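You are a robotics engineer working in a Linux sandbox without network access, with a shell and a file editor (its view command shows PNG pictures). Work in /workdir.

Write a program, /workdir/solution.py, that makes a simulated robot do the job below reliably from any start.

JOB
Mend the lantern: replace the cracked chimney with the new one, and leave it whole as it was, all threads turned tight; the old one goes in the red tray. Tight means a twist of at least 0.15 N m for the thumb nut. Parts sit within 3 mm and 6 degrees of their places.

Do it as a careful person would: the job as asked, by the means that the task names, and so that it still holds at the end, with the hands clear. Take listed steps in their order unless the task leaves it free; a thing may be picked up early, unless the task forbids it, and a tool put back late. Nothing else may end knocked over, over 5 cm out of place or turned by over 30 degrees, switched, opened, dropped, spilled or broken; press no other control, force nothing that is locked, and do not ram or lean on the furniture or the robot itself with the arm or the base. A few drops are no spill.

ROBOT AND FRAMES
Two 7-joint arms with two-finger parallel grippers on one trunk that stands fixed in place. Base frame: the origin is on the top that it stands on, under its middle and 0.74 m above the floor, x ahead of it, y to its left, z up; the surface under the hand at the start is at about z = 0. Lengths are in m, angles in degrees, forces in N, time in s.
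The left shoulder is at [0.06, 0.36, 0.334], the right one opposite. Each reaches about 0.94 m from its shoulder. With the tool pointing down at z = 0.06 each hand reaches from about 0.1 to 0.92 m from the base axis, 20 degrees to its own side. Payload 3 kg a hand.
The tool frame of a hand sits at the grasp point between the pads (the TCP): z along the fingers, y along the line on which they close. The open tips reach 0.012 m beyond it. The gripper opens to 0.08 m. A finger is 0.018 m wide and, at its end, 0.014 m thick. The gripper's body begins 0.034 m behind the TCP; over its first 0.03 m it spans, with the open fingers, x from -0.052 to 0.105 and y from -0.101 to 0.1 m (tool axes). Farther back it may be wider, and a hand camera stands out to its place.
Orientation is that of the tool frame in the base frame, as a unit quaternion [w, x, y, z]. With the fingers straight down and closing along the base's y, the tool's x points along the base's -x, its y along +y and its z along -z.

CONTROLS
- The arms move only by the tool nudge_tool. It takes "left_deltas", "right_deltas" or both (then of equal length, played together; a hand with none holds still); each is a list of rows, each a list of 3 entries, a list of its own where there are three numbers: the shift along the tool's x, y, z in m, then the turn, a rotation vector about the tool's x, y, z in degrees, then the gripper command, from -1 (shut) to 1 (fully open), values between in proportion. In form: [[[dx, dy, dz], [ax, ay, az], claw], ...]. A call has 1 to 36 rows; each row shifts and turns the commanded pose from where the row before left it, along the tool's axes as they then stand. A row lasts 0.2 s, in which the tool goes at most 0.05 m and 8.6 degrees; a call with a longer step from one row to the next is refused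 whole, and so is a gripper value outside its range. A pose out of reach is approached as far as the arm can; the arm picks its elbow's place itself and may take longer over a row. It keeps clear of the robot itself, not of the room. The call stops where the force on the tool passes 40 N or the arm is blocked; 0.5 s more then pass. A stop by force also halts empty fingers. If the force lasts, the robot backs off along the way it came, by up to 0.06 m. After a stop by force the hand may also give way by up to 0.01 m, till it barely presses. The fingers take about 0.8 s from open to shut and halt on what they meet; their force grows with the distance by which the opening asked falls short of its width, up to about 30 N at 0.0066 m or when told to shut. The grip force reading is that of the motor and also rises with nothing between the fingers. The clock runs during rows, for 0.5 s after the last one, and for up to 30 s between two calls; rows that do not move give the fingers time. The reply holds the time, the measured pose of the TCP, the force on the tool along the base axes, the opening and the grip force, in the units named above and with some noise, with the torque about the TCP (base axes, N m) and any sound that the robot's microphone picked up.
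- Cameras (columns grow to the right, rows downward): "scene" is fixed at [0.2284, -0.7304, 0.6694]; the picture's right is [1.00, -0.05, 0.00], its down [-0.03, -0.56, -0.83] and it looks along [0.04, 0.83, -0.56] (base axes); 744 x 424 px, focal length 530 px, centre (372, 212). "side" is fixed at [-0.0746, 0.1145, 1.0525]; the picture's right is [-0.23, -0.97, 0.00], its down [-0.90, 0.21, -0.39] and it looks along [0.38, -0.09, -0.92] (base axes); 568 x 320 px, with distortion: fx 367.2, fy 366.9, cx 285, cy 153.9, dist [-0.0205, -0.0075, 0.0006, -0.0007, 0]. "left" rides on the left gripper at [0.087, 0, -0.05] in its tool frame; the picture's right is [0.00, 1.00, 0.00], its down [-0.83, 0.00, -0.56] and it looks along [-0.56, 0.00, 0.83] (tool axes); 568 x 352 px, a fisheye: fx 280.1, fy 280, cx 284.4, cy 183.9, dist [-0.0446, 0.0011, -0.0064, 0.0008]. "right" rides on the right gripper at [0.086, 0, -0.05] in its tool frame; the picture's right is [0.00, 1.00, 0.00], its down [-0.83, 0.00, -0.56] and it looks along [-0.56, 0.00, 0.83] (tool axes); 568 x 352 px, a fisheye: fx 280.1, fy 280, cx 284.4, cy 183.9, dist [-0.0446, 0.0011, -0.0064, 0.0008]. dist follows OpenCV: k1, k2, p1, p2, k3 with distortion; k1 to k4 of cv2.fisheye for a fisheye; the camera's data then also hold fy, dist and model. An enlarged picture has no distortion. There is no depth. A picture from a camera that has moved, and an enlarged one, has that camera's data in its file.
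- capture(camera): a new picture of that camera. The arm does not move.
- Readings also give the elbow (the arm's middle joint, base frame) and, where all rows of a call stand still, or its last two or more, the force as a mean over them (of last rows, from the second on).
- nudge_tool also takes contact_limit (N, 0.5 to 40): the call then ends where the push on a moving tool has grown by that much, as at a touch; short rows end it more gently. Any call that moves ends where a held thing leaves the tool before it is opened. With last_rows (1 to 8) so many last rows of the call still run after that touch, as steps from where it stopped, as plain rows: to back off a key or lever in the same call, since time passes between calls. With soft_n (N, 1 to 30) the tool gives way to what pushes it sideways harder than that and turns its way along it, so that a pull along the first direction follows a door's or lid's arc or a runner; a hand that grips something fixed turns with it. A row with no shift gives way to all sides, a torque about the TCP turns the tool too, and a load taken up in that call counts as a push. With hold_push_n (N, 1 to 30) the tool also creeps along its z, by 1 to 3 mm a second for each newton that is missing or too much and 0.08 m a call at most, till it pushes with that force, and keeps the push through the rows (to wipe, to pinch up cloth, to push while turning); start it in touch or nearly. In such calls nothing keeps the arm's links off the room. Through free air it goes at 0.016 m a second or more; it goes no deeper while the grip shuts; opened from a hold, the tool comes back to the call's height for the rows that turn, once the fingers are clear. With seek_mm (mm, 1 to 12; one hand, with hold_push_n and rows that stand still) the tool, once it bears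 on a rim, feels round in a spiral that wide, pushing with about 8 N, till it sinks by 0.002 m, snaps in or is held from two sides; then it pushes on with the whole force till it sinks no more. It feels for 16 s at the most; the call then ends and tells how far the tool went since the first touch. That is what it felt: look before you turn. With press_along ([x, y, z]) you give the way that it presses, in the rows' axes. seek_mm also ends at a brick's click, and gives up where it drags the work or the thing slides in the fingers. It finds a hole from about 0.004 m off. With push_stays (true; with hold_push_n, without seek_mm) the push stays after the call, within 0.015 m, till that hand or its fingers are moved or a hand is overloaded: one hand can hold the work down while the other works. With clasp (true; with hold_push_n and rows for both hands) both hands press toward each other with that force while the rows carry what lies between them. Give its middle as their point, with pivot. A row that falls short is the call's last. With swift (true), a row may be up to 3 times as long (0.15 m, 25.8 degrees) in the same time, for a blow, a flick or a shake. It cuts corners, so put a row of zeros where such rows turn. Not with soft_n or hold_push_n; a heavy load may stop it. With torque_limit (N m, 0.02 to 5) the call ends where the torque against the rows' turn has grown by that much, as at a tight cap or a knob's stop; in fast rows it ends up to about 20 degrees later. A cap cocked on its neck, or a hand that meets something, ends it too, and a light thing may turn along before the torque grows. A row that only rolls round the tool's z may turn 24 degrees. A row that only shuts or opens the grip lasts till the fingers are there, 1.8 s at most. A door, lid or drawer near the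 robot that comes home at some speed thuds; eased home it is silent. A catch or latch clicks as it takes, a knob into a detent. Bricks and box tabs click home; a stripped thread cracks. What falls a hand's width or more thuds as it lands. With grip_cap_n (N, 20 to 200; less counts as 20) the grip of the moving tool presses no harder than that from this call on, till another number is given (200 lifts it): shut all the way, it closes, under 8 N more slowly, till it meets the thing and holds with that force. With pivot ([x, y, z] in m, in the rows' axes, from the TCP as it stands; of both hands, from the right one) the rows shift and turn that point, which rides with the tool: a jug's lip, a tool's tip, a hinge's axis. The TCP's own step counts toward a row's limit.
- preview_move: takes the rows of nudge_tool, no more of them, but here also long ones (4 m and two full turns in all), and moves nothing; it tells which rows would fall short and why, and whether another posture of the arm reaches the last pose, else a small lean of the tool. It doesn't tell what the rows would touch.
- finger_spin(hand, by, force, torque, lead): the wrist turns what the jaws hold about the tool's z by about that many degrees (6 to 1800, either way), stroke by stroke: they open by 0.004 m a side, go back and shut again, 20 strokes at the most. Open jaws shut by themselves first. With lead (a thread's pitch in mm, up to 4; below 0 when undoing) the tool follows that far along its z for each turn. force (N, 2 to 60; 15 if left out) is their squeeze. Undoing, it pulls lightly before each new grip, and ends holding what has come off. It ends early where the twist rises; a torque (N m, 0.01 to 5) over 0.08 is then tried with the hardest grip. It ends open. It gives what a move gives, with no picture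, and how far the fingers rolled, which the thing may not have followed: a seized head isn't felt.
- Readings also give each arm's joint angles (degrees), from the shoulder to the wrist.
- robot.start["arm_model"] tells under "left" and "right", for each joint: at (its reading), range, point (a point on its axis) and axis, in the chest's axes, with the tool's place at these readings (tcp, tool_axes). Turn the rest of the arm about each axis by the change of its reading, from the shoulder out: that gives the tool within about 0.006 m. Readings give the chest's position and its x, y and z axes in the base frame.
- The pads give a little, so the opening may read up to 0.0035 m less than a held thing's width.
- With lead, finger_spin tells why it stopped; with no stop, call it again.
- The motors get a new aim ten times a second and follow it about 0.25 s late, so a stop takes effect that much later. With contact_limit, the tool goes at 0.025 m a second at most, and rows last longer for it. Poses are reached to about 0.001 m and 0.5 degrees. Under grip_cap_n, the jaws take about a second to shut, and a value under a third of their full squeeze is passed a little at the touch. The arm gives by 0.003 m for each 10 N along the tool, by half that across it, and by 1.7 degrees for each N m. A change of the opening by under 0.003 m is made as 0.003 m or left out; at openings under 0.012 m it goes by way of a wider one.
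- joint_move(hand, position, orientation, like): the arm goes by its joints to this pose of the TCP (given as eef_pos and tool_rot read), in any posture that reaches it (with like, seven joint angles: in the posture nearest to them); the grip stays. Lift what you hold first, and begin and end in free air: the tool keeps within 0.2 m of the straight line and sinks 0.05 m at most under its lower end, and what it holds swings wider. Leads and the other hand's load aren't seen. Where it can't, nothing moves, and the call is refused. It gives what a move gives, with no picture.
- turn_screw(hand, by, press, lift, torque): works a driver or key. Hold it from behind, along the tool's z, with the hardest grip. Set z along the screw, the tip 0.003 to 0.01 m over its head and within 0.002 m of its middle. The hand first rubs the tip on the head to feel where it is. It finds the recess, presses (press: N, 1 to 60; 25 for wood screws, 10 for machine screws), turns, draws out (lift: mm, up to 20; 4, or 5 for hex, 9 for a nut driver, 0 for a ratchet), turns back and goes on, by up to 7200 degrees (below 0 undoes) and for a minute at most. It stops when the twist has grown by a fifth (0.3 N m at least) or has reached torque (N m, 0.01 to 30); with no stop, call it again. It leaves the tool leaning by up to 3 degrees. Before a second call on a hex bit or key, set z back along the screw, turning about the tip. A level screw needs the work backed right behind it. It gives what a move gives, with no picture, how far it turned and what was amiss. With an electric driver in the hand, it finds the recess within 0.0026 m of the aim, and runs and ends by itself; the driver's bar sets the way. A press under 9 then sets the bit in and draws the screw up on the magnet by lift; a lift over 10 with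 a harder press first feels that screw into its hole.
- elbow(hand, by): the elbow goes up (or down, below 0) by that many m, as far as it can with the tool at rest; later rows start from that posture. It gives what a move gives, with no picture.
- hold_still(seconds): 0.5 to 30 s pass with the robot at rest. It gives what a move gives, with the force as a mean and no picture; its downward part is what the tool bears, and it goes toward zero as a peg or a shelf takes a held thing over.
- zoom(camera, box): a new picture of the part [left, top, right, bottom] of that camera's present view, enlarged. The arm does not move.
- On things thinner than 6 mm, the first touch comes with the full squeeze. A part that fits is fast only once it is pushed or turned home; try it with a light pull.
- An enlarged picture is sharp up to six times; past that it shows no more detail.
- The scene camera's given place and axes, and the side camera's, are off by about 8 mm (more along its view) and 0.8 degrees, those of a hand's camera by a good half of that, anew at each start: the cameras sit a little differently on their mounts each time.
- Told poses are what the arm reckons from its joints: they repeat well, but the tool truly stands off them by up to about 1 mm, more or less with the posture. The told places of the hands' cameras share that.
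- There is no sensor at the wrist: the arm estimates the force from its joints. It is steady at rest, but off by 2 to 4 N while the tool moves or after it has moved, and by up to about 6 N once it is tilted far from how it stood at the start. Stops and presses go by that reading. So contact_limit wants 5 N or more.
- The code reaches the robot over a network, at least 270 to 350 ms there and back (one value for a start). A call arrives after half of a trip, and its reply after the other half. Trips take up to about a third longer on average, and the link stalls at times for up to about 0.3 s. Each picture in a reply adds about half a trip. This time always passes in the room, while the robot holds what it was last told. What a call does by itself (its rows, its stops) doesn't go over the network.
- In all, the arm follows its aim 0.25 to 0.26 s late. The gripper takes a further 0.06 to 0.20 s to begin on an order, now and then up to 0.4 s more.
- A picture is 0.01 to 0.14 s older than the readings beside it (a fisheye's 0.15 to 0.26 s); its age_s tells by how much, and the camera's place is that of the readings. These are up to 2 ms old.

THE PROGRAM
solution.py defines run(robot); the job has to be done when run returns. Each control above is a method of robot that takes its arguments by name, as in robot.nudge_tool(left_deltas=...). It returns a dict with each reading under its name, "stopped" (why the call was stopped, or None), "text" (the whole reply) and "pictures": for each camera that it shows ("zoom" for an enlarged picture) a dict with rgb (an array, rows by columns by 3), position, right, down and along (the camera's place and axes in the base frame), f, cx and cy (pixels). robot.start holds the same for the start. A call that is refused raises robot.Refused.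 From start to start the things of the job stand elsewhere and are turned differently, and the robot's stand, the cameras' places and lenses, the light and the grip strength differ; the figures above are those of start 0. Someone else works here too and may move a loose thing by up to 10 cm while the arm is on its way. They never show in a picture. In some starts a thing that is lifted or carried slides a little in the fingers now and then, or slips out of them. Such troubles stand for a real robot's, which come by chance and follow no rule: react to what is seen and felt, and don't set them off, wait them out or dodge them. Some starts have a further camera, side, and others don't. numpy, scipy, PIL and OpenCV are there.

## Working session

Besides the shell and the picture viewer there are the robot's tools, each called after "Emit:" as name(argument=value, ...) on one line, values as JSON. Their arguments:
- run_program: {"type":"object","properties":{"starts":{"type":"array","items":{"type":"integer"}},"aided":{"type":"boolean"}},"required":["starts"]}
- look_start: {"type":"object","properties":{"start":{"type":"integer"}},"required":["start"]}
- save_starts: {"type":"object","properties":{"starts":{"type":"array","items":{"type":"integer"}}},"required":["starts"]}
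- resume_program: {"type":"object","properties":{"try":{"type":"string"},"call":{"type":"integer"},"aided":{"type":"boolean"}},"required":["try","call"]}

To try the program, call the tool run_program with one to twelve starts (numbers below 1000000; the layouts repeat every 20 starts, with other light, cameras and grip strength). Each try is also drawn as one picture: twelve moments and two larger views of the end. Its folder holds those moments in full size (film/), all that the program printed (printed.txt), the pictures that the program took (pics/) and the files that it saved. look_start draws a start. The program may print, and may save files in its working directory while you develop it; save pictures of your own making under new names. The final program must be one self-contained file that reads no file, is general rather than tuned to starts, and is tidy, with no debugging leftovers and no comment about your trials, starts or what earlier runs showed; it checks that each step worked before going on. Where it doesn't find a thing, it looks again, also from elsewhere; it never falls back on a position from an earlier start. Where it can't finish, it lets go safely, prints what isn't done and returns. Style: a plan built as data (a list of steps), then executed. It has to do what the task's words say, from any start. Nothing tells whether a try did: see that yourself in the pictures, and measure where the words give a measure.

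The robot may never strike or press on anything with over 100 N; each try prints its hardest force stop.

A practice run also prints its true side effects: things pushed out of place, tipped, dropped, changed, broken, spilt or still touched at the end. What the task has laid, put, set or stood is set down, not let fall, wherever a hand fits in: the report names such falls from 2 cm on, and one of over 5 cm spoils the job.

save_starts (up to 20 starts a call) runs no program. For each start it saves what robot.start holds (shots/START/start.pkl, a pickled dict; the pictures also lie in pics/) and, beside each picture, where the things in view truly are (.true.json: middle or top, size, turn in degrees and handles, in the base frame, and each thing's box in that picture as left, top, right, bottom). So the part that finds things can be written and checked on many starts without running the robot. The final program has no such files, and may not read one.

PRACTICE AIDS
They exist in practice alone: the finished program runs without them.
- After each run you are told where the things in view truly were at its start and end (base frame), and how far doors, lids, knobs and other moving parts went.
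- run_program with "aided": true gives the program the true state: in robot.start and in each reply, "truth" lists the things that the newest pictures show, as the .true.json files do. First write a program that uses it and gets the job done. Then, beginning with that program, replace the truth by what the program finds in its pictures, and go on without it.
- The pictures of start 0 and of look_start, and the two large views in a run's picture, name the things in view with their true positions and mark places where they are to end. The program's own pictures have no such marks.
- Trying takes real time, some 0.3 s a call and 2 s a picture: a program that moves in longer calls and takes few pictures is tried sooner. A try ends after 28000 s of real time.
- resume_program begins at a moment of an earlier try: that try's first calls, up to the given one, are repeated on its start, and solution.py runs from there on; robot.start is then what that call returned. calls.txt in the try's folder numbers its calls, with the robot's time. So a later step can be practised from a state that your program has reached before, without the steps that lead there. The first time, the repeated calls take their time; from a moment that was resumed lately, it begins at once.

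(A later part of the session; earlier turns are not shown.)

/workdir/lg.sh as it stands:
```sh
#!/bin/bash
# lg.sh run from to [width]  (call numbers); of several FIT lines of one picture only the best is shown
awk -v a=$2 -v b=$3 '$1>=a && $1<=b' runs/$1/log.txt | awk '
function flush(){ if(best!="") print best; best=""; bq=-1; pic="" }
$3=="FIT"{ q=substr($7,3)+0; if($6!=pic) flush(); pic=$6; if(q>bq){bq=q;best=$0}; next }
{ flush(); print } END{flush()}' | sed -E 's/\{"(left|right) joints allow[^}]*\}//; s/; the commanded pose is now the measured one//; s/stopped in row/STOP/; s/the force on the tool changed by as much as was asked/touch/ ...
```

Emit:
run_program(starts=[64,65,66,67,68,69,70,71,72,73,74,75], aided=false)

```text
start 64: the program ran to its end; ended at 1935 s after 992 calls; force stops 1, the hardest at 40 N; side effects: none; picture: runs/029_start64/film.png
truly, at the start (base frame, m): lantern foot middle [0.308, 0.038, 0.077], turned -119.0 degrees; new chimney middle [0.308, -0.207, 0.067], turned -92.0 degrees; lantern hood middle [0.308, 0.038, 0.179], turned -119.0 degrees; thumb nut middle [0.335, 0.087, 0.153], turned -119.0 degrees; thumb nut middle [0.281, -0.011, 0.153], turned -119.0 degrees; cracked chimney middle [0.308, 0.038, 0.08], turned -119.0 degrees; red tray top [0.277, 0.324, 0.005], turned -85.0 degrees; lantern leaflet middle [0.529, 0.047, 0.133], turned -82.0 degrees
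truly, at the end (base frame, m): lantern foot middle [0.307, 0.041, 0.077], turned -114.0 degrees; new chimney middle [0.307, 0.041, 0.08], turned -130.0 degrees; lantern hood middle [0.307, 0.039, 0.179], turned -114.0 degrees; thumb nut middle [0.329, 0.092, 0.153], turned -45.0 degrees; thumb nut middle [0.284, -0.011, 0.153], turned -35.0 degrees; cracked chimney middle [0.275, 0.328, 0.067], turned -27.0 degrees; red tray top [0.277, 0.324, 0.005], turned -85.0 degrees; breakfast plate middle [0.295, 0.83, 0.196], turned 0.0 degrees; blender middle [0.54, 0.85, 0.26], turned -90.0 degrees; blender plug middle [0.683, 0.77, 0.28], turned -90.0 degrees
truly, parts that move: blender speed dial turns from 0 (shut) to 120 (open) degrees: 0 at the start, 0 to 0 on the way, 0 at the end
start the first thumb nut on its stud: the first thumb nut is not seen where it should be
screw the first thumb nut down: the first thumb nut is not seen where it should be
screw the first thumb nut down: the first thumb nut is not to be found
screw the first thumb nut down: the first thumb nut is not to be found
screw the first thumb nut down: the first thumb nut is not to be found
screw the first thumb nut down: the first thumb nut is not seen where it should be
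screw the first thumb nut down: the first thumb nut is not seen where it should be
The lantern is mended.

start 65: the program ran to its end; ended at 1220 s after 611 calls; force stops 0; side effects: none; picture: runs/029_start65/film.png
truly, at the start (base frame, m): lantern foot middle [0.471, 0.141, 0.077], turned 162.0 degrees; new chimney middle [0.172, -0.012, 0.067], turned -180.0 degrees; lantern hood middle [0.471, 0.141, 0.179], turned 162.0 degrees; thumb nut middle [0.524, 0.124, 0.153], turned 162.0 degrees; thumb nut middle [0.417, 0.159, 0.153], turned 162.0 degrees; cracked chimney middle [0.471, 0.141, 0.08], turned 162.0 degrees; red tray top [0.727, 0.002, 0.005], turned -173.0 degrees; lantern leaflet middle [0.383, -0.244, 0.133], turned -166.0 degrees; red tray middle [0.727, 0.002, 0.015], turned -173.0 degrees
truly, at the end (base frame, m): lantern foot middle [0.469, 0.141, 0.077], turned 160.0 degrees; new chimney middle [0.469, 0.141, 0.08], turned -117.0 degrees; lantern hood middle [0.469, 0.141, 0.179], turned 160.0 degrees; thumb nut middle [0.521, 0.121, 0.153], turned -125.0 degrees; thumb nut middle [0.416, 0.16, 0.153], turned -124.0 degrees; cracked chimney middle [0.728, 0.0, 0.067], turned 142.0 degrees; red tray top [0.727, 0.002, 0.005], turned -173.0 degrees
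The lantern is mended.

start 66: the program ran to its end; ended at 1429 s after 714 calls; force stops 0; side effects: none; picture: runs/029_start66/film.png
truly, at the start (base frame, m): lantern foot middle [0.499, 0.107, 0.077], turned 156.0 degrees; new chimney middle [0.212, 0.004, 0.067], turned -157.0 degrees; lantern hood middle [0.499, 0.107, 0.179], turned 156.0 degrees; thumb nut middle [0.551, 0.085, 0.153], turned 156.0 degrees; thumb nut middle [0.448, 0.13, 0.153], turned 156.0 degrees; cracked chimney middle [0.499, 0.107, 0.08], turned 156.0 degrees; red tray top [0.716, 0.038, 0.005], turned -156.0 degrees; lantern leaflet middle [0.491, -0.239, 0.133], turned 174.0 degrees
truly, at the end (base frame, m): lantern foot middle [0.501, 0.107, 0.077], turned 160.0 degrees; new chimney middle [0.501, 0.108, 0.08], turned -101.0 degrees; lantern hood middle [0.501, 0.108, 0.179], turned 160.0 degrees; thumb nut middle [0.554, 0.088, 0.153], turned 59.0 degrees; thumb nut middle [0.448, 0.126, 0.153], turned 17.0 degrees; cracked chimney middle [0.715, 0.037, 0.067], turned 145.0 degrees; red tray top [0.716, 0.038, 0.005], turned -156.0 degrees
start the first thumb nut on its stud: the first thumb nut is not seen where it should be
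The lantern is mended.

start 67: the program ran to its end; ended at 1229 s after 627 calls; force stops 0; side effects: none; picture: runs/029_start67/film.png
truly, at the start (base frame, m): lantern foot middle [0.181, 0.045, 0.077], turned -89.0 degrees; new chimney middle [0.326, -0.31, 0.067], turned -105.0 degrees; lantern hood middle [0.181, 0.045, 0.179], turned -89.0 degrees; thumb nut middle [0.18, 0.101, 0.153], turned -89.0 degrees; thumb nut middle [0.182, -0.011, 0.153], turned -89.0 degrees; cracked chimney middle [0.181, 0.045, 0.08], turned -89.0 degrees; red tray top [0.323, 0.298, 0.005], turned -68.0 degrees; lantern leaflet middle [0.591, -0.017, 0.133], turned -86.0 degrees; red tray middle [0.323, 0.298, 0.015], turned -68.0 degrees
truly, at the end (base frame, m): lantern foot middle [0.18, 0.049, 0.077], turned -85.0 degrees; new chimney middle [0.179, 0.048, 0.08], turned -112.0 degrees; lantern hood middle [0.179, 0.048, 0.179], turned -85.0 degrees; thumb nut middle [0.175, 0.104, 0.153], turned -12.0 degrees; thumb nut middle [0.185, -0.007, 0.153], turned 1.0 degrees; cracked chimney middle [0.321, 0.299, 0.067], turned -101.0 degrees; red tray top [0.323, 0.298, 0.005], turned -68.0 degrees; blender speed dial middle [0.497, 0.8, 0.27], turned to 0.0 degrees (shut 0.0, open 120.0); breakfast plate middle [0.345, 0.78, 0.196], turned 0.0 degrees; blender middle [0.59, 0.8, 0.26], turned -90.0 degrees
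truly, parts that move: blender speed dial turns from 0 (shut) to 120 (open) degrees: 0 at the start, 0 to 0 on the way, 0 at the end
put the hood back on: the fingers did not close on the hood
The lantern is mended.

start 68: the program ran to its end; ended at 1269 s after 615 calls; force stops 0; side effects: none; picture: runs/029_start68/film.png
truly, at the start (base frame, m): lantern foot middle [0.246, 0.053, 0.077], turned -105.0 degrees; new chimney middle [0.342, -0.269, 0.067], turned -105.0 degrees; lantern hood middle [0.246, 0.053, 0.179], turned -105.0 degrees; thumb nut middle [0.26, 0.107, 0.153], turned -105.0 degrees; thumb nut middle [0.232, -0.001, 0.153], turned -105.0 degrees; cracked chimney middle [0.246, 0.053, 0.08], turned -105.0 degrees; red tray top [0.343, 0.265, 0.005], turned -94.0 degrees; lantern leaflet middle [0.599, -0.026, 0.133], turned -96.0 degrees; blender jug middle [0.59, 0.775, 0.438], turned -90.0 degrees; red tray middle [0.343, 0.265, 0.015], turned -94.0 degrees; blender plug middle [0.733, 0.72, 0.28], turned -90.0 degrees
truly, at the end (base frame, m): lantern foot middle [0.246, 0.052, 0.077], turned -107.0 degrees; new chimney middle [0.245, 0.051, 0.08], turned -61.0 degrees; lantern hood middle [0.244, 0.051, 0.179], turned -107.0 degrees; thumb nut middle [0.262, 0.106, 0.153], turned -28.0 degrees; thumb nut middle [0.229, -0.002, 0.153], turned -27.0 degrees; cracked chimney middle [0.343, 0.262, 0.067], turned -99.0 degrees; red tray top [0.343, 0.265, 0.005], turned -94.0 degrees; blender middle [0.59, 0.8, 0.26], turned -90.0 degrees
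truly, parts that move: blender speed dial turns from 0 (shut) to 120 (open) degrees: 0 at the start, 0 to 0 on the way, 0 at the end
The lantern is mended.

start 69: the program ran to its end; ended at 1187 s after 593 calls; force stops 0; side effects: none; picture: runs/029_start69/film.png
truly, at the start (base frame, m): lantern foot middle [0.274, 0.017, 0.077], turned -82.0 degrees; new chimney middle [0.343, -0.227, 0.067], turned -74.0 degrees; lantern hood middle [0.274, 0.017, 0.179], turned -82.0 degrees; thumb nut middle [0.265, 0.073, 0.153], turned -82.0 degrees; thumb nut middle [0.282, -0.038, 0.153], turned -82.0 degrees; cracked chimney middle [0.274, 0.017, 0.08], turned -82.0 degrees; red tray top [0.349, 0.271, 0.005], turned -95.0 degrees; lantern leaflet middle [0.582, 0.096, 0.133], turned -95.0 degrees; red tray middle [0.349, 0.271, 0.015], turned -95.0 degrees; blender plug middle [0.733, 0.72, 0.28], turned -90.0 degrees
truly, at the end (base frame, m): lantern foot middle [0.271, 0.019, 0.077], turned -84.0 degrees; new chimney middle [0.272, 0.019, 0.08], turned -15.0 degrees; lantern hood middle [0.272, 0.019, 0.179], turned -84.0 degrees; thumb nut middle [0.266, 0.074, 0.153], turned 171.0 degrees; thumb nut middle [0.277, -0.037, 0.153], turned -12.0 degrees; cracked chimney middle [0.35, 0.268, 0.067], turned -27.0 degrees; red tray top [0.349, 0.271, 0.005], turned -95.0 degrees; blender jug middle [0.59, 0.775, 0.438], turned -90.0 degrees; blender speed dial middle [0.497, 0.8, 0.27], turned to 0.0 degrees (shut 0.0, open 120.0); breakfast plate middle [0.345, 0.78, 0.196], turned 0.0 degrees; blender middle [0.59, 0.8, 0.26], turned -90.0 degrees
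truly, parts that move: blender speed dial turns from 0 (shut) to 120 (open) degrees: 0 at the start, 0 to 0 on the way, 0 at the end
put the hood back on: the fingers did not close on the hood
The lantern is mended.

start 70: the program ran to its end; ended at 1191 s after 590 calls; force stops 0; side effects: none; picture: runs/029_start70/film.png
truly, at the start (base frame, m): lantern foot middle [0.285, 0.014, 0.077], turned -114.0 degrees; new chimney middle [0.347, -0.29, 0.067], turned -70.0 degrees; lantern hood middle [0.285, 0.014, 0.179], turned -114.0 degrees; thumb nut middle [0.308, 0.065, 0.153], turned -114.0 degrees; thumb nut middle [0.262, -0.037, 0.153], turned -114.0 degrees; cracked chimney middle [0.285, 0.014, 0.08], turned -114.0 degrees; red tray top [0.309, 0.248, 0.005], turned -82.0 degrees; lantern leaflet middle [0.586, 0.022, 0.133], turned -85.0 degrees
truly, at the end (base frame, m): lantern foot middle [0.281, 0.014, 0.077], turned -110.0 degrees; new chimney middle [0.281, 0.013, 0.08], turned -23.0 degrees; lantern hood middle [0.28, 0.014, 0.179], turned -110.0 degrees; thumb nut middle [0.3, 0.067, 0.153], turned 147.0 degrees; thumb nut middle [0.262, -0.038, 0.153], turned 143.0 degrees; cracked chimney middle [0.308, 0.252, 0.067], turned -101.0 degrees; red tray top [0.309, 0.248, 0.005], turned -82.0 degrees; blender jug middle [0.59, 0.775, 0.438], turned -90.0 degrees; blender speed dial middle [0.497, 0.8, 0.27], turned to 0.0 degrees (shut 0.0, open 120.0); breakfast plate middle [0.345, 0.78, 0.196], turned 0.0 degrees; blender lid middle [0.59, 0.8, 0.547], turned -90.0 degrees; blender middle [0.59, 0.8, 0.26], turned -90.0 degrees
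truly, parts that move: blender speed dial turns from 0 (shut) to 120 (open) degrees: 0 at the start, 0 to 0 on the way, 0 at the end
The lantern is mended.

start 71: the program ran to its end; ended at 1167 s after 578 calls; force stops 0; side effects: none; picture: runs/029_start71/film.png
truly, at the start (base frame, m): lantern foot middle [0.251, -0.019, 0.077], turned -43.0 degrees; new chimney middle [0.355, -0.307, 0.067], turned -98.0 degrees; lantern hood middle [0.251, -0.019, 0.179], turned -43.0 degrees; thumb nut middle [0.21, 0.019, 0.153], turned -43.0 degrees; thumb nut middle [0.292, -0.057, 0.153], turned -43.0 degrees; cracked chimney middle [0.251, -0.019, 0.08], turned -43.0 degrees; red tray top [0.309, 0.263, 0.005], turned -87.0 degrees; lantern leaflet middle [0.607, -0.017, 0.133], turned -87.0 degrees; red tray middle [0.309, 0.263, 0.015], turned -87.0 degrees; spares tray middle [0.33, -0.273, 0.006], turned -98.0 degrees
truly, at the end (base frame, m): lantern foot middle [0.247, -0.018, 0.077], turned -50.0 degrees; new chimney middle [0.247, -0.017, 0.08], turned -59.0 degrees; lantern hood middle [0.248, -0.017, 0.179], turned -50.0 degrees; thumb nut middle [0.211, 0.025, 0.153], turned -146.0 degrees; thumb nut middle [0.284, -0.061, 0.153], turned -153.0 degrees; cracked chimney middle [0.307, 0.264, 0.067], turned -32.0 degrees; red tray top [0.309, 0.263, 0.005], turned -87.0 degrees; blender speed dial middle [0.497, 0.8, 0.27], turned to 0.0 degrees (shut 0.0, open 120.0); breakfast plate middle [0.345, 0.78, 0.196], turned 0.0 degrees; blender middle [0.59, 0.8, 0.26], turned -90.0 degrees
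truly, parts that move: blender speed dial turns from 0 (shut) to 120 (open) degrees: 0 at the start, 0 to 0 on the way, 0 at the end
The lantern is mended.

start 72: the program ran to its end; ended at 1291 s after 632 calls; force stops 0; side effects: none; picture: runs/029_start72/film.png
truly, at the start (base frame, m): lantern foot middle [0.505, -0.111, 0.077], turned 71.0 degrees; new chimney middle [0.411, 0.19, 0.067], turned 97.0 degrees; lantern hood middle [0.505, -0.111, 0.179], turned 71.0 degrees; thumb nut middle [0.487, -0.164, 0.153], turned 71.0 degrees; thumb nut middle [0.524, -0.058, 0.153], turned 71.0 degrees; cracked chimney middle [0.505, -0.111, 0.08], turned 71.0 degrees; red tray top [0.378, -0.378, 0.005], turned 105.0 degrees; spares tray middle [0.445, 0.164, 0.006], turned 97.0 degrees; red tray middle [0.378, -0.378, 0.015], turned 105.0 degrees
truly, at the end (base frame, m): lantern foot middle [0.498, -0.105, 0.077], turned 56.0 degrees; new chimney middle [0.499, -0.105, 0.08], turned 78.0 degrees; lantern hood middle [0.497, -0.106, 0.179], turned 56.0 degrees; thumb nut middle [0.467, -0.152, 0.153], turned -45.0 degrees; thumb nut middle [0.529, -0.059, 0.153], turned -45.0 degrees; cracked chimney middle [0.379, -0.377, 0.067], turned 7.0 degrees; red tray top [0.378, -0.378, 0.005], turned 105.0 degrees; blender jug middle [0.16, -0.875, 0.438], turned 90.0 degrees
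The lantern is mended.

start 73: the program ran to its end; ended at 1271 s after 626 calls; force stops 0; side effects: none; picture: runs/029_start73/film.png
truly, at the start (base frame, m): lantern foot middle [0.456, 0.123, 0.077], turned 156.0 degrees; new chimney middle [0.171, -0.008, 0.067], turned -178.0 degrees; lantern hood middle [0.456, 0.123, 0.179], turned 156.0 degrees; thumb nut middle [0.507, 0.1, 0.153], turned 156.0 degrees; thumb nut middle [0.405, 0.146, 0.153], turned 156.0 degrees; cracked chimney middle [0.456, 0.123, 0.08], turned 156.0 degrees; red tray top [0.73, -0.022, 0.005], turned 179.0 degrees; red tray middle [0.73, -0.022, 0.015], turned 179.0 degrees; lantern leaflet middle [0.373, -0.242, 0.133], turned -169.0 degrees
truly, at the end (base frame, m): lantern foot middle [0.462, 0.131, 0.077], turned 159.0 degrees; new chimney middle [0.462, 0.132, 0.08], turned -171.0 degrees; lantern hood middle [0.462, 0.132, 0.179], turned 159.0 degrees; thumb nut middle [0.514, 0.111, 0.153], turned 55.0 degrees; thumb nut middle [0.41, 0.152, 0.153], turned 57.0 degrees; cracked chimney middle [0.732, -0.019, 0.067], turned 107.0 degrees; red tray top [0.73, -0.022, 0.005], turned 179.0 degrees
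seat the new chimney in the lantern: the left hand does not get to its place: out of reach
The lantern is mended.

start 74: the program ran to its end; ended at 1410 s after 734 calls; force stops 0; side effects: none; picture: runs/029_start74/film.png
truly, at the start (base frame, m): lantern foot middle [0.459, 0.113, 0.077], turned 146.0 degrees; new chimney middle [0.195, -0.018, 0.067], turned -173.0 degrees; lantern hood middle [0.459, 0.113, 0.179], turned 146.0 degrees; thumb nut middle [0.505, 0.081, 0.153], turned 146.0 degrees; thumb nut middle [0.412, 0.144, 0.153], turned 146.0 degrees; cracked chimney middle [0.459, 0.113, 0.08], turned 146.0 degrees; red tray top [0.742, 0.04, 0.005], turned 159.0 degrees; lantern leaflet middle [0.38, -0.245, 0.133], turned 177.0 degrees; spares tray middle [0.221, 0.016, 0.006], turned -173.0 degrees
truly, at the end (base frame, m): lantern foot middle [0.456, 0.111, 0.077], turned 147.0 degrees; new chimney middle [0.455, 0.111, 0.08], turned -128.0 degrees; lantern hood middle [0.455, 0.111, 0.179], turned 146.0 degrees; thumb nut middle [0.502, 0.08, 0.153], turned 42.0 degrees; thumb nut middle [0.409, 0.142, 0.154], turned 71.0 degrees; cracked chimney middle [0.742, 0.036, 0.067], turned 145.0 degrees; red tray top [0.742, 0.04, 0.005], turned 159.0 degrees
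start the first thumb nut on its stud: the first thumb nut is not seen where it should be
start the first thumb nut on its stud: the first thumb nut is not seen where it should be
start the first thumb nut on its stud: the first thumb nut is not seen where it should be
start the first thumb nut on its stud: the first thumb nut is not seen where it should be
start the first thumb nut on its stud: the first thumb nut is not seen where it should be
start the first thumb nut on its stud: the first thumb nut is not seen where it should be
The lantern is mended.

start 75: the program ran to its end; ended at 1169 s after 608 calls; force stops 0; side effects: none; picture: runs/029_start75/film.png
truly, at the start (base frame, m): lantern foot middle [0.507, -0.029, 0.077], turned 56.0 degrees; new chimney middle [0.406, 0.222, 0.067], turned 83.0 degrees; lantern hood middle [0.507, -0.029, 0.179], turned 56.0 degrees; thumb nut middle [0.475, -0.075, 0.153], turned 56.0 degrees; thumb nut middle [0.538, 0.018, 0.153], turned 56.0 degrees; cracked chimney middle [0.507, -0.029, 0.08], turned 56.0 degrees; red tray top [0.423, -0.334, 0.005], turned 107.0 degrees; red tray middle [0.423, -0.334, 0.015], turned 107.0 degrees
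truly, at the end (base frame, m): lantern foot middle [0.501, -0.026, 0.077], turned 49.0 degrees; new chimney middle [0.501, -0.026, 0.08], turned 53.0 degrees; lantern hood middle [0.5, -0.026, 0.179], turned 49.0 degrees; thumb nut middle [0.464, -0.068, 0.153], turned 124.0 degrees; thumb nut middle [0.538, 0.016, 0.153], turned 117.0 degrees; cracked chimney middle [0.426, -0.333, 0.067], turned 16.0 degrees; red tray top [0.423, -0.334, 0.005], turned 107.0 degrees; breakfast plate middle [0.405, -0.83, 0.196], turned -180.0 degrees
The lantern is mended.
```

```bash
cd /workdir; n=$(grep "not seen where" runs/029_start74/log.txt | awk '{print $1}' | head -1); ./lg.sh 029_start74 $((n-9)) $((n+75)) 120 | grep "FIT nut\|FIT stud\|AGREED\|WAY\|TROUBLE\|FIT up" | grep -v "not seen there" | head -34
```

```text
 360 706.4 FIT nut pic 125 q=0.84 [410.2,142.4,158.4,90.3,0.5,-0.1] 
 365 711.6 FIT nut pic 126 q=0.83 [411.3,143.7,153.5,90.3,0.5,-0.1] 
 368 717.3 FIT nut pic 127 q=0.30 [411.5,147.1,150.6,0.0] 
 368 717.3 TROUBLE the first thumb nut is not seen where it should be
 373 724.0 FIT nut pic 129 q=0.79 [411.1,142.6,156.7,0.0,8.4,7.1] 
 375 731.2 FIT nut pic 130 q=0.40 [413.2,141.9,152.9,0.0] 
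 375 731.2 TROUBLE the first thumb nut is not seen where it should be
 380 737.7 FIT nut pic 132 q=0.77 [411.2,143.0,156.7,0.0,8.5,7.1] 
 383 745.8 FIT nut pic 133 q=0.42 [413.1,142.2,153.1,0.0] 
 383 745.8 TROUBLE the first thumb nut is not seen where it should be
 388 752.6 FIT nut pic 135 q=0.77 [411.4,142.9,156.9,0.0,8.0,7.1] 
 391 760.8 FIT nut pic 136 q=0.40 [413.0,143.1,152.2,0.0] 
 391 760.8 TROUBLE the first thumb nut is not seen where it should be
 396 767.2 FIT nut pic 138 q=0.78 [411.2,143.1,156.5,0.0,8.2,7.0] 
 397 767.2 FIT nut pic 139 q=0.79 [411.2,143.2,156.3,0.0,8.2,7.0] 
 398 767.2 WAY first thumb nut NUT right for right merit -61 yaw 100 tilt 0 [413.3,141.4,171.3]
 400 777.1 FIT nut pic 140 q=0.53 [417.2,134.1,159.3,0.0] 
 400 777.1 TROUBLE the first thumb nut is not seen where it should be
 406 784.9 FIT nut pic 142 q=0.56 [451.8,114.0,282.4,46.0,0.0,-0.1] 
 409 793.2 FIT stud pic 143 q=1.00 [408.2,143.3,144.7,0.0] 
 411 795.4 FIT stud pic 144 q=1.00 [408.0,140.8,144.7,0.0] 
 411 795.4 AGREED [408.7,141.2,146.2,0.0] 
 412 795.4 FIT nut pic 145 q=0.49 [405.4,142.5,175.6,90.8,-0.1,0.0] 
 412 795.4 TROUBLE the first thumb nut is not seen where it should be
 416 801.6 FIT nut pic 146 q=0.56 [218.1,183.5,282.7,18.5,0.2,0.1] 
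 424 823.2 FIT nut pic 147 q=0.94 [218.5,179.7,-1.1,18.1] 
 425 823.2 WAY first thumb nut NUT right for right merit 33 yaw 119 tilt 0 [218.5,179.7,15.0]
 427 837.6 FIT nut pic 148 q=0.97 [219.8,177.9,0.7,18.1] 
 435 850.3 FIT nut pic 150 q=0.90 [455.9,111.9,285.8,46.0,0.1,0.1] 
 438 858.6 FIT stud pic 151 q=1.00 [408.3,142.2,146.1,0.0] 
 440 860.7 FIT stud pic 152 q=1.00 [407.0,142.0,144.8,0.0] 
 440 860.7 AGREED [408.3,142.2,146.1,0.0] 
 441 860.7 FIT nut pic 153 q=0.86 [408.3,142.5,176.1,91.5,-0.1,-0.1] 
```

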